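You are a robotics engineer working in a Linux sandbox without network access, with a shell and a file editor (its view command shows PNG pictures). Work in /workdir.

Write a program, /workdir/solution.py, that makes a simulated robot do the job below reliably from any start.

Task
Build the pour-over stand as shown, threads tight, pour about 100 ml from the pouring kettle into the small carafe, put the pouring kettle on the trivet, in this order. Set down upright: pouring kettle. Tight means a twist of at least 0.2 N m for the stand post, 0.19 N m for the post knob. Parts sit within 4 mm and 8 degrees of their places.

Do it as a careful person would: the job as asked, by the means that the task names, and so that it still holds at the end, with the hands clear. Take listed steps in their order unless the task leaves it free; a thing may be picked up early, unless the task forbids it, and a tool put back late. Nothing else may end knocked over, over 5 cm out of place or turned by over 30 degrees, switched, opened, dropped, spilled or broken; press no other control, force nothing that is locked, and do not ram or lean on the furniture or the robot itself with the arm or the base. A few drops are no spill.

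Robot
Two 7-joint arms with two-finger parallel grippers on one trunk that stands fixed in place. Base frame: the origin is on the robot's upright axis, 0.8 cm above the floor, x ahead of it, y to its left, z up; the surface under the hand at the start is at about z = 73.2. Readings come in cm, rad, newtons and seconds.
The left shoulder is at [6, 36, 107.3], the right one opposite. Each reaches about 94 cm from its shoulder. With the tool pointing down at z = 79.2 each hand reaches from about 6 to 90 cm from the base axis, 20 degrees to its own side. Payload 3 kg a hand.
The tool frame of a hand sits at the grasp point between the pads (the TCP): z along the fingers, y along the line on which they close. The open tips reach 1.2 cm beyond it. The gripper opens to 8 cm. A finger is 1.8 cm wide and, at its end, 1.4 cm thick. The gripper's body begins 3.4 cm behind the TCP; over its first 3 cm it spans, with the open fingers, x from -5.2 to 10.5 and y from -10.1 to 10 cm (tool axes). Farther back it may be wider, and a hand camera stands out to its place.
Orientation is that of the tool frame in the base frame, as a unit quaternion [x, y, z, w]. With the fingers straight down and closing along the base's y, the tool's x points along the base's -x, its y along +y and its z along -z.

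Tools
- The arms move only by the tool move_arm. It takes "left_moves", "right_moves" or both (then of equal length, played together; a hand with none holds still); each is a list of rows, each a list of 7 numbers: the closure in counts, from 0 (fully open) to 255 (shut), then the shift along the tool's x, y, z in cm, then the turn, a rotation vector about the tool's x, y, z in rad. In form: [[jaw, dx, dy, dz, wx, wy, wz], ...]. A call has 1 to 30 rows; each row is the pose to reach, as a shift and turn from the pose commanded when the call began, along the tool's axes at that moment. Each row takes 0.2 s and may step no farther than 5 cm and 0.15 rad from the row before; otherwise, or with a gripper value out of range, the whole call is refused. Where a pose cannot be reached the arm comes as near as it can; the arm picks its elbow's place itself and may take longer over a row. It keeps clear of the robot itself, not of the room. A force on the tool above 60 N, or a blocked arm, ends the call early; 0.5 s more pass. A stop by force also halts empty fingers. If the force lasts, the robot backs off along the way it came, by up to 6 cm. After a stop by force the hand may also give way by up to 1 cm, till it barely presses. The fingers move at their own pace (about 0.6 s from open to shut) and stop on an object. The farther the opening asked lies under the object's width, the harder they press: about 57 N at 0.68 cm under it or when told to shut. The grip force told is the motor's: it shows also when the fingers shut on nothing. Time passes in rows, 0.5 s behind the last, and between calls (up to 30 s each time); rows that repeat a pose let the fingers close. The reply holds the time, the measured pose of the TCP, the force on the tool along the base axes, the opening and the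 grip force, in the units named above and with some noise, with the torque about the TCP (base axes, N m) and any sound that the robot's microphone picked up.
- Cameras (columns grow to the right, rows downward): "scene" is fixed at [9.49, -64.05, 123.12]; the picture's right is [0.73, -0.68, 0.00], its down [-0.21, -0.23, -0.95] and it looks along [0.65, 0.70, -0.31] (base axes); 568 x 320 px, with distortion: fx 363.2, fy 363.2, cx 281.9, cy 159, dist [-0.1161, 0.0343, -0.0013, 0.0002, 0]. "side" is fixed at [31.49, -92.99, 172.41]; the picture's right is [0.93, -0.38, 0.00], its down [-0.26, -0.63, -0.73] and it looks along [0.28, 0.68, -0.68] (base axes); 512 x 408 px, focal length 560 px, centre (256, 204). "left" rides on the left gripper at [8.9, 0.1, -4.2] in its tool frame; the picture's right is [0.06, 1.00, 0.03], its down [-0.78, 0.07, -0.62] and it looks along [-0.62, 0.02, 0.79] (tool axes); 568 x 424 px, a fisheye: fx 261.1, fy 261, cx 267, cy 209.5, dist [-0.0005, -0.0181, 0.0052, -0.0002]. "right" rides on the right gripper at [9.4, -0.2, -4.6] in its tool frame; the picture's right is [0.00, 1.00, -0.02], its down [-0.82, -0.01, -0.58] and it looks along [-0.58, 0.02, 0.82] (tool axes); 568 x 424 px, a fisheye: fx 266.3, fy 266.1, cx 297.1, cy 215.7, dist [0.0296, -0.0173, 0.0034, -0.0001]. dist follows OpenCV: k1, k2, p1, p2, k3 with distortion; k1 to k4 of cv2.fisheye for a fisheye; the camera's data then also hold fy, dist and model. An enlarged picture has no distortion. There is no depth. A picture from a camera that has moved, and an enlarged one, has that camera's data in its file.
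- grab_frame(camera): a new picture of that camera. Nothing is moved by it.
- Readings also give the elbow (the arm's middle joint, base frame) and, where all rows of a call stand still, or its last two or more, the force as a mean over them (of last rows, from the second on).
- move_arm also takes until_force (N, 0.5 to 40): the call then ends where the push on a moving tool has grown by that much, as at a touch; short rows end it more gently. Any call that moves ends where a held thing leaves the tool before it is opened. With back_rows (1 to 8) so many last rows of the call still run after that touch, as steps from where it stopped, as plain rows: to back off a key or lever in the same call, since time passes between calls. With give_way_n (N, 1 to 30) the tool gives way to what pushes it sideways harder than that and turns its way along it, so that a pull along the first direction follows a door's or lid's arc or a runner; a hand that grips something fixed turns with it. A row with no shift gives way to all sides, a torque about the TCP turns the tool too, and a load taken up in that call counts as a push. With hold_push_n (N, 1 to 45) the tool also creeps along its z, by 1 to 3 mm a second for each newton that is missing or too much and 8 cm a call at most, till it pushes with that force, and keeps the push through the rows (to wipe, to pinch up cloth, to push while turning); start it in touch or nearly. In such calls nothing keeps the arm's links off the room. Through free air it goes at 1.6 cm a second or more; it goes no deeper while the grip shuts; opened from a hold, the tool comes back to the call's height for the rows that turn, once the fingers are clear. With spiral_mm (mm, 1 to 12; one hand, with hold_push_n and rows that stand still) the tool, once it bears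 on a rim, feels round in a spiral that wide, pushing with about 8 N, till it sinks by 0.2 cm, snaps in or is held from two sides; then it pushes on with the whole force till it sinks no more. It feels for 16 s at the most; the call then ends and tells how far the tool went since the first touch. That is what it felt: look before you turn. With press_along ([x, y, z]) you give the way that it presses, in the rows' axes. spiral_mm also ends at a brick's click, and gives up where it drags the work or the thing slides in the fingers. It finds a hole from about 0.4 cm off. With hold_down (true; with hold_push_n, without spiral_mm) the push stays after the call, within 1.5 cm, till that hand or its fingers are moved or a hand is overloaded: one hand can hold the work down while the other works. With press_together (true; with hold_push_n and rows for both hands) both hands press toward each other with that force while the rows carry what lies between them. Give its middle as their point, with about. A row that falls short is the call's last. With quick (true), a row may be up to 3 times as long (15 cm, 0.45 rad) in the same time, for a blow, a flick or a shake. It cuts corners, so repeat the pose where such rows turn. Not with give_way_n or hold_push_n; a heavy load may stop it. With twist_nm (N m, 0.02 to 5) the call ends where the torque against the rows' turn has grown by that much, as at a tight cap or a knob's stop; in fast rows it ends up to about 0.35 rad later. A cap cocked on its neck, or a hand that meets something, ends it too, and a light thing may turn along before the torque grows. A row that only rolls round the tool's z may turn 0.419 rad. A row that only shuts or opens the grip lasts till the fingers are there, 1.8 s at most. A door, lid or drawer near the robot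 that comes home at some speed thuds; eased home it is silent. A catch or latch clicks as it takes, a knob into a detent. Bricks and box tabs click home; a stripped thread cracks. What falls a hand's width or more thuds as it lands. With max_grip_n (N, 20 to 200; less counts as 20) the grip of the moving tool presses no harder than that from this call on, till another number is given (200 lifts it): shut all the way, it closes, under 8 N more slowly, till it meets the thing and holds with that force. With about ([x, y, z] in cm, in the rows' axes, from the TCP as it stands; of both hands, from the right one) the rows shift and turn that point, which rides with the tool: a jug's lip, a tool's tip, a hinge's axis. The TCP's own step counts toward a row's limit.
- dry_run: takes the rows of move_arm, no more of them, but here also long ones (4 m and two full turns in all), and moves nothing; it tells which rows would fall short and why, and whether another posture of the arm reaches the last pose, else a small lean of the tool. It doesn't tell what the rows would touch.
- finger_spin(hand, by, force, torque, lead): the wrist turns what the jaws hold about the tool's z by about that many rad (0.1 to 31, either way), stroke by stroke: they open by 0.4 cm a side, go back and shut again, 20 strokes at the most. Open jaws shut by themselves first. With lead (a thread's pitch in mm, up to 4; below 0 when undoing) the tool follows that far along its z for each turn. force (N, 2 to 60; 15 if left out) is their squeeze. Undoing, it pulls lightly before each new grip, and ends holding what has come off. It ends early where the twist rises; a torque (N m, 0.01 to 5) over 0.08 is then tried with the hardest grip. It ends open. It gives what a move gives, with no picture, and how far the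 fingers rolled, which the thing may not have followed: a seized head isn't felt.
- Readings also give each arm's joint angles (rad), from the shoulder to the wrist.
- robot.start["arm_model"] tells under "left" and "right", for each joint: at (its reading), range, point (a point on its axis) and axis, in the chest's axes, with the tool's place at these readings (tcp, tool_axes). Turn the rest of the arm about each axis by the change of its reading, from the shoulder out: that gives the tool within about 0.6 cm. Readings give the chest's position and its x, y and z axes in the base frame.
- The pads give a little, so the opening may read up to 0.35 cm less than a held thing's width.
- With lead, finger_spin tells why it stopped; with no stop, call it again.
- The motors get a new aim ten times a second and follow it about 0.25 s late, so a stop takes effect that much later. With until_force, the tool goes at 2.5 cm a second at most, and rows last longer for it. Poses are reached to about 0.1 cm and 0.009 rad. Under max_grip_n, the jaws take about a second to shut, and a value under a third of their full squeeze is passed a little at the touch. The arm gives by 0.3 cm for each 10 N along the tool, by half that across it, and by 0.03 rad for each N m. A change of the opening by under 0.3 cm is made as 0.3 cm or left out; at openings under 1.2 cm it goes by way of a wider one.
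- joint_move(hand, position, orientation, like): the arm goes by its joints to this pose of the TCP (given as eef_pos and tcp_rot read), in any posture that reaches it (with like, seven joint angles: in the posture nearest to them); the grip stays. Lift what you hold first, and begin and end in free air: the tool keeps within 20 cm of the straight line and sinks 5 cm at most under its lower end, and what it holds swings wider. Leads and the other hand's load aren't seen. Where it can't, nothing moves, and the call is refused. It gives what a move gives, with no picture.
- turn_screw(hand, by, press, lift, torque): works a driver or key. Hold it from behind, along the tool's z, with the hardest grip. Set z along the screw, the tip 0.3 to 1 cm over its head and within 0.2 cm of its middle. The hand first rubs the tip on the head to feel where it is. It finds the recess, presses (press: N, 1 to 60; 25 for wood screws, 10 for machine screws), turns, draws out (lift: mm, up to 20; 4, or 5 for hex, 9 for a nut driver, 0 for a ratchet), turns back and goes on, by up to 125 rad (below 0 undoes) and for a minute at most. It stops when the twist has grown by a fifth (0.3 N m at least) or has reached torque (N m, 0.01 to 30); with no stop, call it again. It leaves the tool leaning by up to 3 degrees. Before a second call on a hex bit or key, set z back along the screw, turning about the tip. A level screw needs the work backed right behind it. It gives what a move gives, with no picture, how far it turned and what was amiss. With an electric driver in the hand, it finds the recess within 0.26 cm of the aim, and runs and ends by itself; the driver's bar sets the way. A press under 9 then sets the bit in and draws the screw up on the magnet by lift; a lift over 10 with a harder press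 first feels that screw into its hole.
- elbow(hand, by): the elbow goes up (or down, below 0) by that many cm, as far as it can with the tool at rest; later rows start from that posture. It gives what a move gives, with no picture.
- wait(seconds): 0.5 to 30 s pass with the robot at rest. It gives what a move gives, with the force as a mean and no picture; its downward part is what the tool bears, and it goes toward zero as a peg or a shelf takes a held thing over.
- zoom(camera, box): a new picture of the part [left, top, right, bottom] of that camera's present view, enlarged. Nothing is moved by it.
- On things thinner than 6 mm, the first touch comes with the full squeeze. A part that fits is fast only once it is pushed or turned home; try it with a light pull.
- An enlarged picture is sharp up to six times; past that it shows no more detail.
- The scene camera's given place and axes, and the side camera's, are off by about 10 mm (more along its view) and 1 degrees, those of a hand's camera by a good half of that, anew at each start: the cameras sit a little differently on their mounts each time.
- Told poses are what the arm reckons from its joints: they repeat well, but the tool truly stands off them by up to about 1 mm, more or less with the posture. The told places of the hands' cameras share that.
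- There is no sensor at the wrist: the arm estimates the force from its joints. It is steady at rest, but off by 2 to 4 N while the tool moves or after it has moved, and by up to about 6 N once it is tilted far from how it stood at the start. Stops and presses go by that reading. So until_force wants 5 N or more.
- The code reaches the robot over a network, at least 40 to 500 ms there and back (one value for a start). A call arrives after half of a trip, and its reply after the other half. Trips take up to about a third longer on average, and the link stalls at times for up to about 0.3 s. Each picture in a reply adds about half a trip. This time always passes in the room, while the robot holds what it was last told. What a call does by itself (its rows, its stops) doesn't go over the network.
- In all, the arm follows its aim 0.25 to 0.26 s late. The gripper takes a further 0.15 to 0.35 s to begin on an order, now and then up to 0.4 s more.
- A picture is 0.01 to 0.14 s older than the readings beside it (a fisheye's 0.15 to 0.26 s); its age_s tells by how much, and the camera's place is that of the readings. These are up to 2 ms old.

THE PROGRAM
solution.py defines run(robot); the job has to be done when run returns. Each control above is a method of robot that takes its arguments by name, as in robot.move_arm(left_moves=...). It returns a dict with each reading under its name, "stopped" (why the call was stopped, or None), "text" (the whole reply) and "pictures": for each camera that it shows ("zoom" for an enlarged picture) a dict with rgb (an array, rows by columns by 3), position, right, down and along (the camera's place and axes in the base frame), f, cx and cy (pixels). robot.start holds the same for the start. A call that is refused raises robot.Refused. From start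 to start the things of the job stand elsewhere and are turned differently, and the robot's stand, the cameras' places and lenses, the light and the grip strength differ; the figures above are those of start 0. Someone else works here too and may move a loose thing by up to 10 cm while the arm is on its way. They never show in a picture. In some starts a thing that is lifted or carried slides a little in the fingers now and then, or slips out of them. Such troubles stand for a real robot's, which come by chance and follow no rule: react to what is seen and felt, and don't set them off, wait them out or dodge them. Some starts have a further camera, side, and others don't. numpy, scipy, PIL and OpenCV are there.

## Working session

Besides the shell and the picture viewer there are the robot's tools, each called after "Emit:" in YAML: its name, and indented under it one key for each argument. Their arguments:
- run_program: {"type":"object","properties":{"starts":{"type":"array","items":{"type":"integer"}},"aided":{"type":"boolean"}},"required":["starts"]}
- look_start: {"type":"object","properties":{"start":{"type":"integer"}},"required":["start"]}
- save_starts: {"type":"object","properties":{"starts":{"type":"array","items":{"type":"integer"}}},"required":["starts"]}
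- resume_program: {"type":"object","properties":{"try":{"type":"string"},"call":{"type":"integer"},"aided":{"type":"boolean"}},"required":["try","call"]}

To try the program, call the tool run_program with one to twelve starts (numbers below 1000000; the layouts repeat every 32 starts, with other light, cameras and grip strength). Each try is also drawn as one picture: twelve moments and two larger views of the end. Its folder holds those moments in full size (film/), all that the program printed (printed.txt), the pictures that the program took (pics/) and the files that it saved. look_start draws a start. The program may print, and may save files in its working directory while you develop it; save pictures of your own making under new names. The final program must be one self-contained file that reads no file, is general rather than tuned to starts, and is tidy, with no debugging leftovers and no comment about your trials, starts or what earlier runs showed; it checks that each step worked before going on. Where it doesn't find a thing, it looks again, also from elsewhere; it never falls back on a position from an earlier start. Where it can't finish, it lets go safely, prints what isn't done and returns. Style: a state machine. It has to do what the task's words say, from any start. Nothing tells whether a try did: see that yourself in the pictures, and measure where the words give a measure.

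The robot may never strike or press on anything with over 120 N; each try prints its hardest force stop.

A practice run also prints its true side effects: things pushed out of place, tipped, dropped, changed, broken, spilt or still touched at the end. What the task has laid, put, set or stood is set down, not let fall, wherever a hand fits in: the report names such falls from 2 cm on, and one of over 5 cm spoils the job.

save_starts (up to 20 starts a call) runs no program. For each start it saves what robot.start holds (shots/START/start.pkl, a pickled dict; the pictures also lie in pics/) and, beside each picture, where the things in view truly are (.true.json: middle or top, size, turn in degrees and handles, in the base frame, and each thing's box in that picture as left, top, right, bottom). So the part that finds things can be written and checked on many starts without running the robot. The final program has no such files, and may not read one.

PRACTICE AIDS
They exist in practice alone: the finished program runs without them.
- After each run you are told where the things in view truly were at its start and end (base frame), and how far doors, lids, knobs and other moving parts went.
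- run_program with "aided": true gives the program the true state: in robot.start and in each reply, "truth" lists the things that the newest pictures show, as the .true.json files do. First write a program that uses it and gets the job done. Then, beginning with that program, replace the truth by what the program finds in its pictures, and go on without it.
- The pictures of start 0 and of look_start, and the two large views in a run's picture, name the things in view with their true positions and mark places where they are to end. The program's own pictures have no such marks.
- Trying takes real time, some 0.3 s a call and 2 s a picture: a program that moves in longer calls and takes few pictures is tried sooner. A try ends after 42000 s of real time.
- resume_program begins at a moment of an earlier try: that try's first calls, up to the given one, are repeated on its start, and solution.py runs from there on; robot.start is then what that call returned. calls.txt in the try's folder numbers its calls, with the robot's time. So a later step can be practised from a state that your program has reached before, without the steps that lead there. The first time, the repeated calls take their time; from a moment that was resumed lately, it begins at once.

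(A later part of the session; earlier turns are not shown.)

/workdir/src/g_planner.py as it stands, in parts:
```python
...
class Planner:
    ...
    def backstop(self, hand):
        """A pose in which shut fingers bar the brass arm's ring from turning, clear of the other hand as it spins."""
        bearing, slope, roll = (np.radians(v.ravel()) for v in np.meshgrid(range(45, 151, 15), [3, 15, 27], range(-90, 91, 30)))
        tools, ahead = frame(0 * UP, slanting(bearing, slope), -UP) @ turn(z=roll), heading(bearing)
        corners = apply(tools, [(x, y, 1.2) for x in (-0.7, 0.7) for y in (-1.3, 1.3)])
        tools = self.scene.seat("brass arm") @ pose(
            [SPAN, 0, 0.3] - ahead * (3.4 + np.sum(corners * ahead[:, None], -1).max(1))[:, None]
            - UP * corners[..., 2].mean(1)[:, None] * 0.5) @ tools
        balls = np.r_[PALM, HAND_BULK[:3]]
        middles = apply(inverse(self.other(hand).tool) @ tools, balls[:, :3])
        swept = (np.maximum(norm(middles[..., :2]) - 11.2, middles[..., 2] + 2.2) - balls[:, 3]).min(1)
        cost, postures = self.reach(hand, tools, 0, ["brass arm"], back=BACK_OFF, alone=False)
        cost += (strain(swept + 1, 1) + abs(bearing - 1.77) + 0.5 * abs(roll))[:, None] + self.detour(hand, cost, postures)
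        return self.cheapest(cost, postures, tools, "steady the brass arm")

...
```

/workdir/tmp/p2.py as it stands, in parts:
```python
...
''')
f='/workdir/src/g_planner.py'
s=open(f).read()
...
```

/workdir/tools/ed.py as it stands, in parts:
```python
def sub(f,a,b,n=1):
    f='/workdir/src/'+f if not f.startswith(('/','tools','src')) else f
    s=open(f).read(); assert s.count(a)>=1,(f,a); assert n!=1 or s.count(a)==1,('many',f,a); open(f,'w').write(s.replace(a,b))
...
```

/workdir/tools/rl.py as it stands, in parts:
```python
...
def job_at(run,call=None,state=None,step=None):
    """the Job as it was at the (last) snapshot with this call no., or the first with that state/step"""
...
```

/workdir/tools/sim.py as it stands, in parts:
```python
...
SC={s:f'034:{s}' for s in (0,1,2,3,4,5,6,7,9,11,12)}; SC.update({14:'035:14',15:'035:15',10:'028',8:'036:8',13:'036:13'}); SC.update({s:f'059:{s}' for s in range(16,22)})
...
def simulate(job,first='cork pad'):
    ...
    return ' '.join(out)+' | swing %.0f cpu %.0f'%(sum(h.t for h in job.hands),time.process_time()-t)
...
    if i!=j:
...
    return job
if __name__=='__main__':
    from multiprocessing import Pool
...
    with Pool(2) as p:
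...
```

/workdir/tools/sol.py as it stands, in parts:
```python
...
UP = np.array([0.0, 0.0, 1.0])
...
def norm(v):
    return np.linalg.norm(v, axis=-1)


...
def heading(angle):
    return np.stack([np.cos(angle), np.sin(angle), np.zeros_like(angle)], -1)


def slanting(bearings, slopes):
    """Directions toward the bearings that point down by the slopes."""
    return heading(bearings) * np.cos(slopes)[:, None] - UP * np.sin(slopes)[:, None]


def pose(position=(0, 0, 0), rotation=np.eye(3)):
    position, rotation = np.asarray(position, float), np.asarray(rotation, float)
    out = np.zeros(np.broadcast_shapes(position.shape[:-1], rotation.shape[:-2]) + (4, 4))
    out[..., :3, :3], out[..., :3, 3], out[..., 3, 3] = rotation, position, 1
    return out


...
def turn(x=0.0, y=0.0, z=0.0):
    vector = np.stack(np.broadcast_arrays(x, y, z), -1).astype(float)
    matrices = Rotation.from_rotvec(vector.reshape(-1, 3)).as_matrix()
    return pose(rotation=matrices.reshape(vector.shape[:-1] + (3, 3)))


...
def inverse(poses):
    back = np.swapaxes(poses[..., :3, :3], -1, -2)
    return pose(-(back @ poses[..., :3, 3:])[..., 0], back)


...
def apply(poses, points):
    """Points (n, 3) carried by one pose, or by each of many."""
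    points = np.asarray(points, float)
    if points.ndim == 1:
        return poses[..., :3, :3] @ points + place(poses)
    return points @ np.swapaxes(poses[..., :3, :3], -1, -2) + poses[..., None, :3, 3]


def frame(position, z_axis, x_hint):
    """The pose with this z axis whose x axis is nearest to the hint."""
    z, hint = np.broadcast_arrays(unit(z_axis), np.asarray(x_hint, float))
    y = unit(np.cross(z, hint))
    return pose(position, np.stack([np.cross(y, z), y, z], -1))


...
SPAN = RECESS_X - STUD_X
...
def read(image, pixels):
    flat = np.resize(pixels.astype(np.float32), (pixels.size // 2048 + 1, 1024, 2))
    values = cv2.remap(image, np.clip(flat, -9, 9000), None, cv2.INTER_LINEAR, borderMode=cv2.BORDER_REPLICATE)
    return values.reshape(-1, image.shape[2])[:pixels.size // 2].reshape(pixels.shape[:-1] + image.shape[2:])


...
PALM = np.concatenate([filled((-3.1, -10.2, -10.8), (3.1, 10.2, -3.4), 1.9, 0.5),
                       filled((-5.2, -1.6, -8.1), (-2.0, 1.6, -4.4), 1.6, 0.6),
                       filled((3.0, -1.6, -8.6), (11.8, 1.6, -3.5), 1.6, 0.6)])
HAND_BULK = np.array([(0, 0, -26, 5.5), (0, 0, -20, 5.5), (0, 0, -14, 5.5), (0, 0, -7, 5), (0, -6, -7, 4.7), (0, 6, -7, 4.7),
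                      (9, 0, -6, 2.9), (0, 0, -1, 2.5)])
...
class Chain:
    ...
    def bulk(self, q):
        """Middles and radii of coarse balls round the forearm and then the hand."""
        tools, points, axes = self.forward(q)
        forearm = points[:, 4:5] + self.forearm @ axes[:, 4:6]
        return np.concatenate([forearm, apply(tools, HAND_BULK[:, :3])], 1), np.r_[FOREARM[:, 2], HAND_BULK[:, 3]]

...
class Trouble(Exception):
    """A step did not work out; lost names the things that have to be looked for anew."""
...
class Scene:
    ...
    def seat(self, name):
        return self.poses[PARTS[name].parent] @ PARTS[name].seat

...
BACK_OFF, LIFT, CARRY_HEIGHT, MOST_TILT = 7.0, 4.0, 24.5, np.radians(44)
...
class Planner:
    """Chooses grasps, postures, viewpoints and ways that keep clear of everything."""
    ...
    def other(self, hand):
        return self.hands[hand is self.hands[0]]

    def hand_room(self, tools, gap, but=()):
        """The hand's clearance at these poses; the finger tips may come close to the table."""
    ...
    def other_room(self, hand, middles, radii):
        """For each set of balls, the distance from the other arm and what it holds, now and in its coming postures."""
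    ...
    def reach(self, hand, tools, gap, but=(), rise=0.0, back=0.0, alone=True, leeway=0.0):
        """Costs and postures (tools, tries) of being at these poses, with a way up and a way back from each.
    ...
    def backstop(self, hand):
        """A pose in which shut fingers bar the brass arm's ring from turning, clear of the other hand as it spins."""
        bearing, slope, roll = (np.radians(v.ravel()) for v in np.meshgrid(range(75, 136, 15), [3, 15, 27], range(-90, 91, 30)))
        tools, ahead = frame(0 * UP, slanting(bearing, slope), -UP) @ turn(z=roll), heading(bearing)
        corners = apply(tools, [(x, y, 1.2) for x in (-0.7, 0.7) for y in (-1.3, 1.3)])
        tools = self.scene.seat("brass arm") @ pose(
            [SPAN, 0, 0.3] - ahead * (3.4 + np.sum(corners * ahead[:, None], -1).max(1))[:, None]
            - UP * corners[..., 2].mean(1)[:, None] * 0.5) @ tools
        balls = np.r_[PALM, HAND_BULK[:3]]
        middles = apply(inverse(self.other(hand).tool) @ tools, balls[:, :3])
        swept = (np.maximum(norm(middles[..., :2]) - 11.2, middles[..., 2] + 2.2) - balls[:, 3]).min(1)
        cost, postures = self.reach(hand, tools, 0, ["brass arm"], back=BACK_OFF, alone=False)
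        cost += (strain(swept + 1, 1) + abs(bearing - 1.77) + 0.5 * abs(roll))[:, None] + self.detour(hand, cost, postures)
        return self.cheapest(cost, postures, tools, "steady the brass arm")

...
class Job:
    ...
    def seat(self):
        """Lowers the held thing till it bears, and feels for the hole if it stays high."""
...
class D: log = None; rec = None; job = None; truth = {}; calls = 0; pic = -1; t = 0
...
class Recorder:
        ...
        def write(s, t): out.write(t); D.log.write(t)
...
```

```bash
cd /workdir && PYTHONPATH=tools python - <<'EOF'
from ed import *
sub('g_planner.py',"range(75, 136, 15)","range(45, 151, 15)")
s=open('tools/sim.py').read()
s=s[:s.index("if __name__")]+'''def crossed(s):
    """things of layout i with the robot's stance of layout j"""
    i,j=(list(map(int,s.split('/')))*2)[:2]
    job=job_at(SC[i],state='PLAN')
    if i!=j:
        M=job_at(SC[j],state='PLAN').scene.poses['room']@inverse(job.scene.poses['room']); sc=job.scene
        sc.poses={n:M@at for n,at in sc.poses.items()}; sc.clutter=apply(M,sc.clutter); D.job=job
    return job
if __name__=='__main__':
    from multiprocessing import Pool
    first=[a for a in sys.argv[1:] if not a[0].isdigit()]
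    def one(s): return f'{s} '+simulate(crossed(s),*first)
    with Pool(2) as p:
        for l in p.imap(one,[v for v in sys.argv[1:] if v[0].isdigit()] or list(map(str,sorted(SC)))): print(l,flush=True)
'''
open('tools/sim.py','w').write(s)
EOF
cat tools/sol.py; cd tools; timeout 570 python sim.py 20 0/20 1/20 1/8 0/9 14/19 8/19 0/16 1/21 13/19 7/4 12/19 20/17 3/8 5/9 17/21 18/16 19/20 2/19 6/8 10/9 11/20 15/1 21/19 4/17 9/10
```

```text
import os; os.environ["OPENBLAS_NUM_THREADS"]="1"
from contextlib import suppress
from copy import copy
from dataclasses import dataclass
from enum import Enum
from itertools import combinations
from typing import NamedTuple

import cv2
import numpy as np
from scipy import ndimage
from scipy.sparse import csgraph
from scipy.spatial.transform import Rotation

UP = np.array([0.0, 0.0, 1.0])


# ---------------------------------------------------------------- geometry (cm, rad; poses are 4x4)

def unit(v):
    v = np.asarray(v, float)
    return v / np.maximum(np.linalg.norm(v, axis=-1, keepdims=True), 1e-12)


def norm(v):
    return np.linalg.norm(v, axis=-1)


def wrap(angle):
    return (angle + np.pi) % (2 * np.pi) - np.pi


def heading(angle):
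    return np.stack([np.cos(angle), np.sin(angle), np.zeros_like(angle)], -1)


def slanting(bearings, slopes):
    """Directions toward the bearings that point down by the slopes."""
    return heading(bearings) * np.cos(slopes)[:, None] - UP * np.sin(slopes)[:, None]


def pose(position=(0, 0, 0), rotation=np.eye(3)):
    position, rotation = np.asarray(position, float), np.asarray(rotation, float)
    out = np.zeros(np.broadcast_shapes(position.shape[:-1], rotation.shape[:-2]) + (4, 4))
    out[..., :3, :3], out[..., :3, 3], out[..., 3, 3] = rotation, position, 1
    return out


def shift(x=0.0, y=0.0, z=0.0):
    return pose(np.stack(np.broadcast_arrays(x, y, z), -1))


def turn(x=0.0, y=0.0, z=0.0):
    vector = np.stack(np.broadcast_arrays(x, y, z), -1).astype(float)
    matrices = Rotation.from_rotvec(vector.reshape(-1, 3)).as_matrix()
    return pose(rotation=matrices.reshape(vector.shape[:-1] + (3, 3)))


def rotvec(poses):
    vectors = Rotation.from_matrix(poses[..., :3, :3].reshape(-1, 3, 3)).as_rotvec()
    return vectors.reshape(poses.shape[:-2] + (3,))


def inverse(poses):
    back = np.swapaxes(poses[..., :3, :3], -1, -2)
    return pose(-(back @ poses[..., :3, 3:])[..., 0], back)


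def place(poses):
    return poses[..., :3, 3]


def yaw_of(poses):
    return np.arctan2(poses[..., 1, 0], poses[..., 0, 0])


def apply(poses, points):
    """Points (n, 3) carried by one pose, or by each of many."""
    points = np.asarray(points, float)
    if points.ndim == 1:
        return poses[..., :3, :3] @ points + place(poses)
    return points @ np.swapaxes(poses[..., :3, :3], -1, -2) + poses[..., None, :3, 3]


def frame(position, z_axis, x_hint):
    """The pose with this z axis whose x axis is nearest to the hint."""
    z, hint = np.broadcast_arrays(unit(z_axis), np.asarray(x_hint, float))
    y = unit(np.cross(z, hint))
    return pose(position, np.stack([np.cross(y, z), y, z], -1))


def blend(a, b, share):
    """The pose that share of the straight way from a to b."""
    out = a @ turn(*np.moveaxis(rotvec(inverse(a) @ b) * share, -1, 0))
    out[..., :3, 3] = place(a) + (place(b) - place(a)) * share
    return out


def apart(a, b):
    """Distance and angle between poses."""
    return norm(place(a) - place(b)), norm(rotvec(inverse(a) @ b))


def all_round(count):
    return turn(z=np.arange(count) * 2 * np.pi / count)


def box_distance(points, low, high):
    beyond = np.maximum(low - points, points - high)
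    return norm(np.maximum(beyond, 0)) + np.minimum(beyond.max(-1), 0)


# ---------------------------------------------------------------- shapes

def lathe(profile, at=np.eye(4), sides=48):
    """Rings of a solid of revolution; the (radius, height) profile runs outward, up and inward."""
    around = heading(np.arange(sides) * 2 * np.pi / sides)
    return np.array([apply(at, around * max(r, 1e-3) + UP * z) for r, z in profile])


def plate(discs, profile, sides=64):
    """Rings round the hull of discs (x, y, radius), one for each (inset, height); inset None is a cap."""
    discs = np.array(discs, float)
    around = heading((np.arange(sides) + 0.5) * 2 * np.pi / sides)
    outer = discs[np.argmax(around[:, :2] @ discs[:, :2].T + discs[:, 2], 1)]
    outline = outer * [1, 1, 0] + around * outer[:, 2:]
    cap = outline.mean(0) + 1e-3 * (outline - outline.mean(0))
    return np.array([(cap if inset is None else outline - around * inset) + UP * z for inset, z in profile])


def block(low, high, radius=0.02, sides=16):
    discs = [(x, y, radius) for x in (low[0] + radius, high[0] - radius) for y in (low[1] + radius, high[1] - radius)]
    return plate(discs, [(None, low[2]), (0, low[2]), (0, high[2]), (None, high[2])], sides)


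def tube(line, sides=20):
    """Rings along a line of (x, z, radius) in the xz plane."""
    line = np.array(line, float)
    middles = np.stack([line[:, 0], 0 * line[:, 0], line[:, 1]], -1)
    ways = np.gradient(middles, axis=0)
    return np.array([lathe([(r, 0)], frame(m, w, [0, 1, 0]), sides)[0] for m, w, r in zip(middles, ways, line[:, 2])])


def spread(count):
    """For items cut into these numbers of pieces: each piece's item and the share at its middle."""
    item = np.repeat(np.arange(len(count)), count)
    return item, (np.arange(len(item)) - np.repeat(np.cumsum(count) - count, count) + 0.5) / count[item]


def thin_out(points, spacing):
    return np.unique(np.round(points / spacing).astype(int), axis=0, return_index=True)[1]


class Shape:
    """A rigid thing made of (rings, tone) skins: its edges, its surface and the distance to it."""

    def __init__(self, *skins, fine=0.2):
        self.fine, self.grid = fine, None
        edges, faces = zip(*(self._skin(rings, tone) for rings, tone in skins))
        self.edge, self.tangent, self.side_a, self.side_b, self.length = (np.concatenate(v) for v in zip(*edges))
        self.surface, self.normal, self.tone = (np.concatenate(v) for v in zip(*faces))
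        self.sharp = np.sum(self.side_a * self.side_b, -1) < 0.77
        self.low, self.high = self.surface.min(0), self.surface.max(0)
        self.middle = (self.low + self.high) / 2
        self.radius = norm(self.surface - self.middle).max()
        self.hull = self.surface[thin_out(self.surface, 1.0)]
        samples = thin_out(self.surface, 5 * fine)
        self.samples = samples[self.tone[samples] > 0]

    def _skin(self, rings, tone):
        ahead = np.roll(rings, -1, 1)
        facing = unit(np.cross(ahead[1:] - rings[:-1], rings[1:] - ahead[:-1]))
        rims = np.concatenate([-facing[:1], facing, -facing[-1:]])
        pairs = ((rings, rings[:-1]), (ahead, rings[1:]), (rims[:-1], np.roll(facing, 1, 1)), (rims[1:], facing))
        start, end, side_a, side_b = (np.concatenate([v.reshape(-1, 3) for v in pair]) for pair in pairs)
        length = norm(end - start)
        count = np.ceil((length - 0.02) / (1.5 * self.fine)).astype(int)
        i, share = spread(count)
        edges = (start[i] + (end - start)[i] * share[:, None], unit(end - start)[i], side_a[i], side_b[i],
                 length[i] / count[i])
        a, b, c, d = (v.reshape(-1, 3) for v in (rings[:-1], ahead[:-1], rings[1:], ahead[1:]))
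        i, share = spread(np.ceil(norm(c - a) / (0.7 * self.fine)).astype(int))
        start, end = a[i] + (c - a)[i] * share[:, None], b[i] + (d - b)[i] * share[:, None]
        j, share = spread(np.ceil(norm(end - start) / (0.7 * self.fine)).astype(int))
        return edges, (start[j] + (end - start)[j] * share[:, None], facing.reshape(-1, 3)[i[j]], np.full(len(j), tone))

    def distance(self, points):
        """Distance from the surface, for points in the shape's frame."""
        pad = np.full(3, 12 * self.fine)
        if self.grid is None:
            free = np.ones(np.ceil((self.high - self.low + 2 * pad) / self.fine).astype(int) + 2, bool)
            free[tuple(np.round((self.surface - self.low + pad) / self.fine).astype(int).T)] = False
            self.grid = (ndimage.distance_transform_edt(free) * self.fine).astype(np.float32)
        near = np.clip(points, self.low - pad, self.high + pad)
        cell = ((near - self.low + pad) / self.fine + 0.5).astype(int)
        inner = self.grid[cell[..., 0], cell[..., 1], cell[..., 2]]
        return np.maximum(inner, norm(points - np.clip(points, self.low, self.high)))

    def hides(self, points, eye):
        """Which points the shape hides from the eye (all in the shape's frame)."""
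        way = unit(eye - points)
        along = np.sum((self.middle - points) * way, -1)
        half = np.sqrt(np.maximum(self.radius ** 2 - norm(points + way * along[:, None] - self.middle) ** 2, 0))
        gone, end = np.maximum(along - half, 0), np.minimum(along + half, norm(eye - points))
        hidden = np.zeros(len(points), bool)
        live = np.flatnonzero(gone < end)
        while len(live):
            gap = self.distance(points[live] + way[live] * gone[live, None])
            hidden[live] = gap < 0.5 * self.fine
            gone[live] += np.maximum(gap - self.fine, 0.4 * self.fine)
            live = live[~hidden[live] & (gone[live] < end[live])]
        return hidden

    def contour(self, eye):
        """The edges in sight from the eye: points, tangents and weights."""
        sight = eye - self.edge
        front_a, front_b = np.sum(self.side_a * sight, -1) > 0, np.sum(self.side_b * sight, -1) > 0
        i = np.flatnonzero((front_a != front_b) | (self.sharp & front_a))
        outward = unit(self.side_a[i] + self.side_b[i])
        seen = ~self.hides(self.edge[i] + (1.6 * outward + 2 * unit(sight[i])) * self.fine, eye)
        weight = self.length[i] * np.where(front_a[i] != front_b[i], 1.0, 0.4)
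        return self.edge[i][seen], self.tangent[i][seen], weight[seen]

    def patches(self, eye):
        """Points of the surface that face the eye, and their tones."""
        i = self.samples[np.sum(self.normal[self.samples] * unit(eye - self.surface[self.samples]), -1) > 0.45]
        i = i[~self.hides(self.surface[i] + 2.5 * self.fine * self.normal[i], eye)]
        return self.surface[i], self.tone[i]


class Wire:
    """A thing known by a few straight edges only."""

    def __init__(self, segments, spacing):
        start, end = np.swapaxes(np.array(segments, float), 0, 1)
        i, share = spread(np.ceil(norm(end - start) / spacing).astype(int))
        self.edges = start[i] + (end - start)[i] * share[:, None], unit(end - start)[i], np.full(len(i), spacing)
        self.hull = self.edges[0]
        self.middle = self.hull.mean(0)

    def contour(self, eye):
        return self.edges

    def patches(self, eye):
        return np.zeros((0, 3)), np.zeros(0, int)


# ---------------------------------------------------------------- the things of the job, each with its foot at z = 0

PLAIN, BLACK, WHITE, WOOD, WARM, GREEN, GLASS = range(7)

BASE_TOP, RECESS_FLOOR, STUD_TOP, STUD_X, RECESS_X = 1.8, 1.4, 3.0, -6.04, 3.25
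SPAN = RECESS_X - STUD_X
THREAD_LEAD, DRIPPER_TOP = 0.15, 7.1
PAD_FLOOR, POST_SHOULDER, POST_TOP, ARM_TOP, HUB_TOP, FLANGE, TRIVET_TOP = 1.0, 14.8, 17.9, 1.0, 2.0, 2.0, 0.8
CARAFE_INSIDE = [(1.7, 9.0), (2.4, 7.0), (3.0, 4.6), (2.95, 1.4), (2.15, 0.35), (0, 0.35)]
KETTLE_INSIDE = [(3.1, 10.0), (4.0, 0.9), (3.9, 0.3), (0, 0.3)]
HANDLE = frame([-8.8, 0, 2.25], [1.15, 0, 6.15], [1, 0, 0])
SPOUT = [(4.0, 1.6, 0.55), (4.9, 1.65, 0.55), (5.6, 2.1, 0.55), (6.2, 3.1, 0.53), (6.75, 4.8, 0.5), (7.15, 6.5, 0.48),
         (7.6, 7.9, 0.46), (8.3, 8.95, 0.44), (9.1, 9.42, 0.43), (9.8, 9.45, 0.42), (10.7, 9.15, 0.4)]
FINGER_EDGES = np.array([[(0.873, 0.943, -0.35), (0.873, 0.943, 0.85)], [(0.883, 1.432, -0.35), (0.883, 1.432, 0.8)],
                         [(0.712, 0.3, 1.215), (0.712, 1.2, 1.215)], [(-0.813, 0.2, -0.455), (-0.813, 0.75, -0.455)],
                         [(0.975, 1.644, -0.7), (0.975, 2.487, -2.0)], [(1.038, 2.526, -2.3), (1.038, 2.526, -3.1)],
                         [(-0.942, 0.889, -0.6), (-0.942, 1.369, -1.5)], [(1.405, -1.0, -3.321), (1.405, 0.8, -3.321)]])


def finger_wire(gap):
    """The edges of the fingers and the palm that the hand's camera sees, in the tool's frame."""
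    one = FINGER_EDGES + [0, gap / 2, 0]
    return Wire(np.concatenate([one, one * [1, -1, 1]]), 0.15)


def build_shapes():
    corners = [(x, y, 1.8) for x in (-7.45, 7.45) for y in (-4.2, 4.2)]
    base = plate(corners, [(None, 0), (0, 0), (0, BASE_TOP - 0.06)])
    recess = plate([(RECESS_X, 0, 3.08)], [(0, BASE_TOP), (0, RECESS_FLOOR), (None, RECESS_FLOOR)])
    ring = plate([(SPAN, 0, 2.3)], [(0, 0), (0, ARM_TOP)])
    blade = plate([(0, 0, 1.3), (SPAN, 0, 2.95)], [(0, 0), (0, ARM_TOP - 0.04)])
    return {
        "room": Wire([[(0, -70, 0), (0, 0, 0)], [(0, 0, 0), (45, 0, 0)], [(8, 4.1, 16.9), (45, 4.1, 16.9)],
                      [(8, 4.1, 16.9), (8, 30, 16.9)]], 1.0),
        "leaflet": Wire([[(0, -21, 0.2), (0, 21, 0.2)], [(0, 21, 0.2), (14, 21, 26.4)], [(0, -21, 0.2), (14, -21, 26.4)],
                         [(14, -21, 26.4), (14, 21, 26.4)]], 1.0),
        "base": Shape((np.concatenate([base, recess]), BLACK),
                      (lathe([(0.47, BASE_TOP), (0.45, STUD_TOP), (0, STUD_TOP)], shift(STUD_X), 16), PLAIN)),
        "trivet": Shape((lathe([(0, 0), (5, 0), (5, 0.7), (0, TRIVET_TOP)], sides=64), BLACK)),
        "cork pad": Shape((lathe([(0, 0), (3, 0), (3, 1), (2.95, 1.4), (2.8, 1.4), (2.6, PAD_FLOOR), (0, PAD_FLOOR)]), WARM),
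                          fine=0.1),
        "carafe": Shape((lathe([(0, 0), (2.5, 0), (3.28, 1.3), (3.33, 2.5), (3.34, 4.6), (3.0, 5.8), (2.47, 7.4), (2.02, 9),
                                (2.03, 10.3), (2.22, 11), (2.45, 11.85), (2.61, 11.89), (2.68, 12.08), (2.61, 12.22),
                                (2.47, 12.28), (2.33, 12.22), (2.3, 12.04), (1.73, 10.3)] + CARAFE_INSIDE), GLASS)),
        "post": Shape((lathe([(0, 0), (1.9, 0), (1.9, 0.3), (1.2, 1.3)], sides=32), WARM),
                      (lathe([(1.1, 1.3), (1.1, POST_SHOULDER), (0.5, POST_SHOULDER)], sides=32), WOOD),
                      (lathe([(0.5, POST_SHOULDER), (0.48, POST_TOP), (0, POST_TOP)], sides=24), PLAIN), fine=0.15),
        "brass arm": Shape((np.concatenate([ring[:1], blade, ring[::-1]]), WARM),
                           (lathe([(1.3, ARM_TOP), (1.3, HUB_TOP), (0.62, HUB_TOP), (0.56, 0)], sides=32), WARM), fine=0.15),
        "knob": Shape((lathe([(0, 0), (1.39, 0), (1.39, 1.35), (1.18, 1.72), (0.6, 1.86), (0, 1.9)], sides=32), BLACK), fine=0.1),
        "dripper": Shape((lathe([(0, 0), (2.2, 0), (2.2, FLANGE), (2.9, FLANGE), (2.9, 2.5), (2.35, 2.5), (2.45, 2.85),
                                 (4.68, 6.92), (4.5, 7.05)], sides=64), GREEN),
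                         (lathe([(4.5, 7.05), (2.1, 2.9), (0.7, 0.6)], sides=64), WHITE)),
        "kettle": Shape((lathe([(0, 0), (4.1, 0), (4.22, 0.9), (3.3, 9.8)], sides=64), WHITE),
                        (lathe([(3.3, 9.8), (3.35, 10.1)] + KETTLE_INSIDE, sides=64), PLAIN),
                        (lathe([(0, 0), (1.02, 0), (1.02, 6.25), (0, 6.25)], HANDLE, 24), WOOD),
                        (tube([(-7.6, 8.4, 0.38), (-7.2, 8.85, 0.38), (-6.7, 9.05, 0.38), (-3.6, 8.7, 0.38)]), BLACK),
                        (tube(SPOUT), WHITE)),
    }


def pinches(point, tilts, depth=0.0, rise=0.0):
< truncated lines 310-1962 >
...that keeps the base at its yaw. It is tight if it withstands
        the torque four times running, or if it drags the pressed base round, which takes more than a tight twist."""
        hand, scene = self.hand, self.scene
        for angle, step, twist in [(length, min(length / 7, 0.16), min(torque, 0.32)),
                                   (0.2, 0.03, torque), (0.13, 0.02, torque), (0.13, 0.02, torque)]:
            wound = hand.wound()
            withstood = "torque" in (hand.roll(angle, step, hold_push_n=push, twist_nm=twist) or "")
            self.screwed += max(hand.wound() - wound, 0)
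            self.measure(hand, "base")
            telling = self.to_go < STROKE and (withstood or angle < 0.3)
            dragged = wrap(yaw - yaw_of(scene.poses["base"])) > (0.06 if telling else 0.14)
            dev("twist", withstood=withstood, drag=np.degrees(wrap(yaw - yaw_of(scene.poses["base"]))), to_go=self.to_go)  # DEV
            if dragged or not withstood:
                return dragged
        return True

    def square_arm(self):
        """While the tight knob is held, the other hand nudges the brass arm's ring to right over the carafe."""
        scene, covers, seat = self.scene, self.covers("brass arm"), self.scene.seat("brass arm")
        for _ in range(3):
            pictures = [hand.look(self.outline("brass arm")) for hand in self.hands]
            poses = [fit(scene.shapes["brass arm"], at, pictures, (0.15, 0.15, 0.1, 0.005, 0.01, 0.1), covers, at, (0.4, 0.2, 0.1))
                     for at in seat @ turn(z=np.arange(-0.12, 0.05, 0.04))]
            merit = [scene.likeness("brass arm", at, pictures, covers) or 0 for at in poses]
            yaw = yaw_of(inverse(seat) @ poses[np.argmax(merit)])
            dev("square", yaw=np.degrees(yaw), like=max(merit))  # DEV
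            if yaw > -0.015 or max(merit) < 0.7:
                return
            self.helper.follow([seat @ turn(z=min(-yaw, 0.06)) @ inverse(seat) @ self.helper.tool], 0.05, until_force=12)

    def centre_ring(self):
        """Draws the ring back over the carafe by the dripper in it, if setting that in has pushed the brass arm the loosening way."""
        base = self.scene.poses["base"]
        aside = (inverse(base) @ self.pose_of("dripper"))[1, 3]
        dev("ring", aside=aside)  # DEV
        if aside > 0.25:
            self.hand.follow([pose(-aside * base[:3, 1]) @ self.hand.tool], 0.035, until_force=8)

    def tip(self, tilt, leeway=0.0):
        """Turns the kettle about the tip of its spout to this tilt, unless it is within the leeway of it."""
        hand = self.hand
        now = -np.arcsin((hand.tool @ hand.hold)[2, 0])
        if abs(tilt - now) > leeway:
            tilts = np.linspace(now, tilt, int(abs(tilt - now) / 0.1) + 2)[1:]
            hand.glide([self.planner.pouring(yaw_of(self.goal), each) @ inverse(hand.hold) for each in tilts], 0.2)

    def pose_of(self, name):
        return self.hand.tool @ self.hand.hold if name == self.hand.held else self.scene.poses[name]

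    def outline(self, *names):
        """Points round these things, for a picture to take in."""
        points = np.concatenate([apply(self.pose_of(name), self.scene.shapes[name].hull) for name in names])
        return (points + 1.2 * AROUND[:, None]).reshape(-1, 3)

    def covers(self, name):
        """What may hide a thing."""
        held = self.hand.held
        return self.scene.solids(name) + ([(self.scene.shapes[held], self.pose_of(held))] if held not in (None, name) else [])

    def measure(self, hand, *names, picture=None):
        """Sets the poses of resting things by a picture from close by."""
        scene, picture = self.scene, picture or hand.look(self.outline(*names))
        for name in names:
            covers = self.covers(name)
            poses = [scene.refit(name, scene.poses[name], [picture], covers, wide + (0.8, 0.4, 0.2, 0.12)) for wide in ((), (2, 1.2))]
            near, far = (scene.likeness(name, at, [picture], covers) for at in poses)
            if near is not None:
                at, likeness = (poses[1], far) if far and far > max(near + 0.08, 1) else (poses[0], near)
                dev("measure", name=name, at=at, by=place(at) - place(scene.poses[name]), like=likeness, wide=likeness != near or None)  # DEV
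                if likeness < (0.9 if name in ("base", "post", "brass arm") else 0.7) - 0.04 * self.troubles:
                    raise Trouble(f"the {name} is not where it was", "base" if name in scene.built else name)
                scene.move(name, at)

    def check_surroundings(self, hand):
        """Makes sure that the loose things in view still stand where they were seen."""
        load = [(self.scene.shapes[hand.held], self.pose_of(hand.held))] if hand.held else []
        doubted = self.scene.moved([hand.look()], load) if self.troubles < 3 else []
        if moved := [name for name in doubted if name in self.scene.moved([hand.look(self.outline(name))], load)]:
            raise Trouble(f"the {moved[0]} has been moved", *moved)

    def dropped(self):
        return abs(self.hand.gap - self.width) > 0.35

    def off_goal(self):
        return place(self.hand.tool @ self.hand.hold) - place(self.goal)

    def measure_hold(self, leeway=0.0):
        """Sees how the thing sits in the fingers, and notes a change beyond the leeway. Gives the angle by which it has turned."""
        hand, name, scene = self.hand, self.name, self.scene
        if self.dropped():
            raise Trouble(f"the {name} has left the fingers")
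        likeness, hold = seen = scene.refit_held(name, hand.hold, hand.look(self.outline(name)))
        if likeness < 1.0:
            likeness, hold = max(seen, scene.refit_held(name, hand.hold, hand.look(), True), key=lambda seen: seen[0])
        change = hold @ inverse(hand.hold)  # DEV
        dev("hold", name=name, at=hand.tool @ hold, by=place(change), rot=np.degrees(rotvec(change)), like=likeness)  # DEV
        if likeness < 0.7 - 0.1 * self.troubles:
            raise Trouble(f"the {name} is not seen in the fingers")
        angle, hull = apart(hand.hold, hold)[1], scene.shapes[name].hull
        if norm(apply(hold, hull) - apply(hand.hold, hull)).max() > leeway:
            hand.hold = hold
        return angle


def run(robot):
    Job(robot).run()

OPT={}
# dev only: recorder, log and resume
import pickle, time, sys, os, traceback
np.set_printoptions(suppress=True, precision=2, linewidth=200)
TN = {'cork pad':'cork pad','carafe':'small carafe','brass arm':'brass arm','dripper':'cone dripper','post':'stand post','knob':'post knob','kettle':'pouring kettle','trivet':'trivet','base':'stand base'}
class D: log = None; rec = None; job = None; truth = {}; calls = 0; pic = -1; t = 0
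def truth_error(name, at):
    t = D.truth.get(TN.get(name))
    return None if t is None else apply(at, D.job.scene.shapes[name].middle) - t['centre']
def dev(tag, **k):
    if D.log is None: return
    pickle.dump(('dev', tag, dict(k), D.pic), D.rec)
    if 'at' in k: k['err'] = truth_error(k['name'], k.pop('at'))
    print('   ', tag, 'p%d' % D.pic, *[f'{n}={np.round(v, 2) if isinstance(v, (float, np.ndarray, list)) else v}'.replace('name=', '') for n, v in k.items() if v is not None], file=D.log, flush=True)
class Recorder:
    def __init__(s, robot): s.robot, s.start, s.Refused = robot, robot.start, robot.Refused
    def __getattr__(s, name):
        def call(**k):
            try: r = getattr(s.robot, name)(**k)
            except s.Refused as e: print('    REFUSED', name, e, file=D.log, flush=True); raise
            D.calls += 1; t0 = D.t; D.t = r.get('time_s', D.t); q = {a: b for a, b in r.items() if a != 'pictures'}
            for c, p in (r.get('pictures') or {}).items():
                D.pic += 1; D.truth = {t['name']: t for t in r.get('truth') or [] if 'centre' in t}
                h = D.job.hands[k['camera'] == 'right']; j = D.job
                pickle.dump(('pic', dict(p, rgb=cv2.imencode('.png', p['rgb'])[1]), dict(side=h.side, gap=h.gap, told=h.camera.told, mount=h.camera.mount, state=j.state.name, step=j.todo[:1], poses=dict(j.scene.poses), built=list(j.scene.built), held=j.hand.held, hold=j.hand.hold, tool=j.hand.tool, truth=D.truth), D.pic), D.rec)
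            pickle.dump(('call', name, k, q), D.rec); D.rec.flush()
            odd = {a: b for a, b in q.items() if 'out of reach' in a or 'stops so far' in a or 'sound' in a or 'heard' in a or a == 'fingers rolled'}
            if name == 'joint_move':
                e = abs(np.array(r[k['hand'] + '_joint angles']) - k['like']).max()
                if e > 0.25: odd['posture off'] = round(e, 2)
            if odd or (r.get('stopped') and 'as much as was asked' not in r['stopped'] and 'torque grew' not in r['stopped']): print('    !', name, k.get('by', ''), (r.get('stopped') or '')[:130], odd, file=D.log, flush=True)
            return r
        return call
def snapshot(job):
    return dict(job={k: v for k, v in vars(job).items() if k not in ('robot', 'scene', 'hands', 'planner', 'finger_pictures', 'hand', 'shunned', 'empty', 'state', 'advance')}, state=job.state.name, hand=job.hands.index(job.hand),
                scene={k: v for k, v in vars(job.scene).items() if k != 'shapes'}, hands=[({k: v for k, v in vars(h).items() if k not in ('robot', 'chain', 'camera', 'reply')}, h.camera.mount, None) for h in job.hands])
def restore(job, s):
    vars(job).update(s['job']); vars(job.scene).update(s['scene']); job.state = State[s['state']]; job.hand = job.hands[s['hand']]
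    for h, (v, m, c) in zip(job.hands, s['hands']): vars(h).update(v); h.camera.mount = m
def records(run):
    with open(f'/workdir/runs/{run}/rec.pkl', 'rb') as f:
        while True:
            try: yield pickle.load(f)
            except Exception: return
def run(robot):
    D.log, D.rec = open('log.txt', 'w'), open('rec.pkl', 'wb'); rb = Recorder(robot); snap = None; D.t = robot.start['time_s']
    if D.t > 0:
        for r in [r for run in OPT['resume'].split(',') for r in records(run) if r[0] in ('start', 'snap')]:
            if r[0] == 'start': rb.start = r[1]
            if r[0] == 'snap' and r[1] <= D.t + 0.05 and (snap is None or r[1] > snap[1]): snap = r
    pickle.dump(('start', rb.start), D.rec)
    job = D.job = Job(rb)
    if snap: restore(job, snap[2]); D.calls = snap[3]; [h.note(robot.start) for h in job.hands]
    advance = job.advance
    def traced():
        pickle.dump(('snap', D.t, snapshot(job), D.calls), D.rec)
        D.bad = getattr(D, 'bad', 0) + (job.state is State.RECOVER)
        if D.bad > int(OPT.get('bad', 5)) or D.t > 1900 or OPT.get('until', '').replace('-', ' ') in (job.state.name, *job.todo[:1]): job.todo = []; return State.END
        print(job.state.name, job.todo[:1], job.hand.side, 'via' * (job.stops is not None), 'call', D.calls, 't', D.t, 'cpu %.0f' % time.process_time(), 'cost %.1f' % getattr(job.planner, 'last_cost', 0), file=D.log, flush=True)
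        n = job.troubles; s = advance()
        return s
    job.advance = traced
    class Tee:
        def write(s, t): out.write(t); D.log.write(t)
        def flush(s): out.flush(); D.log.flush()
    out, sys.stdout = sys.stdout, Tee()
    if 'exp' in OPT: exec(open('/workdir/tmp/' + OPT['exp']).read(), globals()); job.run = lambda: exp(job)
    try: job.run(); print('poured %.0f' % job.poured, 'cpu %.0f' % time.process_time())
    except Exception: print(traceback.format_exc()[-900:])
    finally: sys.stdout = out; D.log.close(); D.rec.close()
20 cork:R3.7 cara:R1.9 post:Lv8.1 post:R1.6 bras:R3.0 knob:R2.1 TROUBLE SCREW: no way was found to steady the brass arm | swing 74 cpu 15
0/20 cork:R2.5 cara:R1.8 post:Rv8.0 post:R1.6 bras:R2.0 knob:R2.1 TROUBLE SCREW: no way was found to steady the brass arm | swing 70 cpu 16
1/20 cork:R1.8 cara:R2.6 post:Lv8.5 post:R1.6 bras:R1.6 knob:R2.1 stop7.1 drip:R5.0 kett:R3.3 view3.3 | swing 121 cpu 22
1/8 cork:R1.8 cara:R2.3 post:Lv8.3 post:R1.6 bras:R1.6 knob:R2.1 stop9.1 drip:R2.7 kett:R3.4 view3.4 | swing 120 cpu 23
0/9 cork:R2.5 cara:R1.6 post:Rv8.0 post:R1.6 bras:R2.1 knob:R2.1 TROUBLE SCREW: no way was found to steady the brass arm | swing 68 cpu 16
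14/19 cork:L1.7 cara:L1.6 post:Lv13.3 post:L1.6 bras:L1.7 knob:L2.1 stop3.2 drip:L1.7 kett:R5.2 view5.2 | swing 109 cpu 17
8/19 cork:L2.3 cara:L1.6 post:Lv11.6 post:L1.7 bras:L1.8 knob:L2.2 stop2.9 drip:L1.7 kett:Rv8.0 kett:L3.2 view3.2 | swing 133 cpu 17
0/16 cork:R2.5 cara:R2.2 post:Rv8.1 post:R1.7 bras:R2.2 knob:R2.5 TROUBLE SCREW: no way was found to steady the brass arm | swing 68 cpu 15
1/21 cork:R1.8 cara:L2.7 post:Lv8.7 post:R1.9 bras:R1.6 knob:R3.0 stop6.0 drip:L1.8 kett:R3.2 view3.2 | swing 124 cpu 18
13/19 cork:L2.2 cara:L1.7 post:Lv8.7 post:L1.7 bras:L1.7 knob:Lv10.9 knob:L2.1 stop2.9 drip:L2.0 TROUBLE PLAN: no way was found to take the kettle | swing 126 cpu 17
7/4 cork:R2.2 cara:L2.0 TROUBLE PLAN: no way was found to take the post | swing 25 cpu 4
12/19 cork:L3.9 cara:L1.7 post:Lv11.9 post:L1.7 bras:L1.7 drip:Lv6.5 knob:Lv8.0 knob:L2.1 stop3.2 drip:L1.7 kett:L5.3 view5.3 | swing 159 cpu 23
20/17 cork:L2.0 cara:L1.6 post:Lv8.3 post:L1.6 bras:L2.6 knob:L2.1 stop2.4 drip:L1.9 kett:R3.2 view3.2 | swing 116 cpu 18
3/8 cork:R3.9 cara:R1.6 post:Rv16.0 post:Rv8.2 post:R1.7 bras:R1.6 knob:R2.1 stop5.6 drip:R1.7 kett:R5.8 view5.8 | swing 118 cpu 29
5/9 drip:Rv7.2 post:Rv16.3 cork:R1.9 cara:R1.9 post:Lv8.4 post:R1.6 bras:R1.6 knob:R2.1 stop5.5 drip:R2.2 kett:R3.1 view3.1 | swing 161 cpu 31
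17/21 cork:R1.8 cara:L2.5 post:Lv8.7 post:R1.8 bras:R1.8 knob:R2.3 stop5.0 drip:L1.8 kett:R3.2 view3.2 | swing 117 cpu 16
18/16 base:Rv0.0 cork:R3.2 cara:R2.4 post:Lv8.5 post:R1.8 bras:R2.7 knob:R2.4 stop5.6 drip:L2.1 kett:R3.8 view3.8 | swing 119 cpu 22
19/20 cork:R2.1 cara:R2.3 post:Rv10.9 post:R1.7 bras:R1.6 knob:Rv9.0 knob:R2.2 stop4.9 drip:L2.4 kett:R3.6 view3.6 | swing 138 cpu 25
2/19 cara:Lv6.4 cork:L4.7 cara:L1.6 post:Lv20.9 post:Lv9.3 post:L1.7 bras:L1.9 knob:L2.1 stop2.8 drip:L1.7 TROUBLE PLAN: no way was found to take the kettle | swing 111 cpu 30
6/8 cork:R1.8 cara:R3.2 post:Lv15.3 post:Rv8.3 post:R1.7 bras:R1.6 knob:R6.0 stop5.6 drip:R2.1 kett:R3.4 view3.4 | swing 158 cpu 25
10/9 cork:R1.8 cara:R2.2 post:Lv10.2 post:R1.6 bras:R1.6 knob:R2.7 stop5.5 drip:R1.7 kett:R3.3 view3.3 | swing 116 cpu 21
11/20 knob:Rv8.4 cork:R2.4 cara:L3.9 post:Lv13.6 post:R1.6 bras:R1.7 knob:R2.1 stop5.4 drip:R1.9 kett:R3.2 view3.2 | swing 144 cpu 21
15/1 cork:L2.5 cara:L3.1 post:Lv14.7 post:L1.9 bras:L2.0 knob:L2.5 stop2.7 drip:L1.7 kett:R3.2 view3.2 | swing 139 cpu 15
21/19 cork:L2.0 cara:L2.1 post:Lv8.1 post:L1.6 bras:L1.8 knob:Lv7.7 knob:L2.1 stop3.1 drip:L1.7 kett:Rv7.9 kett:L3.3 view3.3 | swing 147 cpu 24
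4/17 cork:L2.0 cara:L1.6 drip:Lv6.6 post:Lv8.5 post:L1.6 bras:L1.8 knob:L2.1 stop2.7 drip:L1.7 kett:Rv7.9 kett:L3.3 view3.3 | swing 146 cpu 28
9/10 cork:L2.2 cara:L1.6 post:Lv8.2 post:L1.7 bras:L1.6 knob:L2.3 stop3.0 drip:L1.7 kett:R4.0 view4.0 | swing 120 cpu 17
```

```bash
cd /workdir; cat tools/build.py | head -30; python tools/build.py dev; cd tools && cat > bstop.py <<'EOF'
from sim import *
import sol
def backstop(self,hand):
    bearing, slope, roll = (np.radians(v.ravel()) for v in np.meshgrid(range(0, 181, 15), [3, 15, 27], range(-90, 91, 30)))
    tools, ahead = frame(0 * UP, slanting(bearing, slope), -UP) @ turn(z=roll), heading(bearing)
    corners = apply(tools, [(x, y, 1.2) for x in (-0.7, 0.7) for y in (-1.3, 1.3)])
    tools = self.scene.seat("brass arm") @ pose([SPAN, 0, 0.3] - ahead * (3.4 + np.sum(corners * ahead[:, None], -1).max(1))[:, None] - UP * corners[..., 2].mean(1)[:, None] * 0.5) @ tools
    balls = np.r_[PALM, HAND_BULK[:3]]
    middles = apply(inverse(self.other(hand).tool) @ tools, balls[:, :3])
    swept = (np.maximum(norm(middles[..., :2]) - 11.2, middles[..., 2] + 2.2) - balls[:, 3]).min(1)
    c1,p1=self.reach(hand, tools, 0, ["brass arm"], back=BACK_OFF, alone=True)
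    c2,p2=self.reach(hand, tools, 0, ["brass arm"], back=BACK_OFF, alone=False)
    hr=self.hand_room(tools,0,['brass arm']); d=norm(apply(tools,[0,0,-21])-hand.chain.points[0])
    for b in np.unique(bearing):
        m=bearing==b; ok=np.isfinite(c1[m]); 
        oth=self.other_room(hand,*hand.chain.bulk(p1[m][ok])).max() if ok.any() else np.nan
        print('%4.0f swept %.1f room %.1f dist %.1f alone %.1f both %.1f other %.1f'%(np.degrees(b),swept[m].max(),hr[m].max(),d[m].min(),c1[m].min(),c2[m].min(),oth))
    raise Trouble('x')
Planner.backstop=backstop
for s in sys.argv[1:]: print(s,simulate(crossed(s),'knob'))
EOF
timeout 500 python bstop.py 20 0/16
```

```text
"""build.py [dev] [key=value ...] [out=FILE]"""
import sys,re,glob
dev='dev' in sys.argv; opt=dict(a.split('=') for a in sys.argv[1:] if '=' in a)
parts=[re.sub(r'^from [a-h]_\w+ import \*\n','',open(f).read(),flags=re.M).strip('\n') for f in sorted(glob.glob('/workdir/src/[a-h]_*.py'))]
s='\n\n\n'.join(parts)+'\n'
if dev: s='import os; os.environ["OPENBLAS_NUM_THREADS"]="1"\n'+s+f'\nOPT={opt}\n'+open('/workdir/src/z_dev.py').read()
else: s=re.sub(r'^.*# DEV\n','',s,flags=re.M)
open(opt.get('out','/workdir/solution.py'),'w').write(s)
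if dev: open('/workdir/tools/sol.py','w').write(s)
compile(s,'solution.py','exec'); print(len(s.splitlines()),'lines')
2138 lines
   0 swept -0.4 room -2.1 dist 69.8 alone inf both inf other nan
  15 swept -0.4 room -1.9 dist 68.3 alone inf both inf other nan
  30 swept -0.1 room -0.4 dist 69.0 alone inf both inf other nan
  45 swept -0.1 room 1.0 dist 71.9 alone 2.0 both inf other -0.3
  60 swept -0.1 room 2.1 dist 76.6 alone 1.8 both 5.1 other 1.9
  75 swept 0.5 room 2.2 dist 82.3 alone inf both inf other nan
  90 swept 0.6 room 2.1 dist 88.4 alone inf both inf other nan
 105 swept 2.2 room 2.2 dist 94.6 alone inf both inf other nan
 120 swept 3.0 room 2.1 dist 100.4 alone inf both inf other nan
 135 swept 3.9 room 2.2 dist 105.5 alone inf both inf other nan
 150 swept 4.7 room 2.2 dist 109.9 alone inf both inf other nan
 165 swept 5.4 room 2.2 dist 113.2 alone inf both inf other nan
 180 swept 5.6 room 2.2 dist 115.3 alone inf both inf other nan
20 knob:R2.1 TROUBLE SCREW: x | swing 9 cpu 2
   0 swept -0.4 room -2.1 dist 64.2 alone inf both inf other nan
  15 swept -0.4 room -1.9 dist 63.3 alone inf both inf other nan
  30 swept -0.1 room -0.4 dist 64.6 alone inf both inf other nan
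  45 swept -0.1 room 1.0 dist 68.1 alone 1.8 both inf other -0.3
  60 swept -0.1 room 2.1 dist 73.3 alone 1.3 both 2.8 other 1.9
  75 swept 0.5 room 2.2 dist 79.2 alone 2.2 both 5.3 other 0.8
  90 swept 0.6 room 2.1 dist 85.4 alone inf both inf other nan
 105 swept 2.2 room 2.2 dist 91.4 alone inf both inf other nan
 120 swept 3.0 room 2.1 dist 97.0 alone inf both inf other nan
 135 swept 3.9 room 2.2 dist 102.0 alone inf both inf other nan
 150 swept 4.7 room 2.2 dist 106.0 alone inf both inf other nan
 165 swept 5.4 room 2.2 dist 108.9 alone inf both inf other nan
 180 swept 5.6 room 2.2 dist 110.7 alone inf both inf other nan
0/16 knob:R2.5 TROUBLE SCREW: x | swing 6 cpu 1
```

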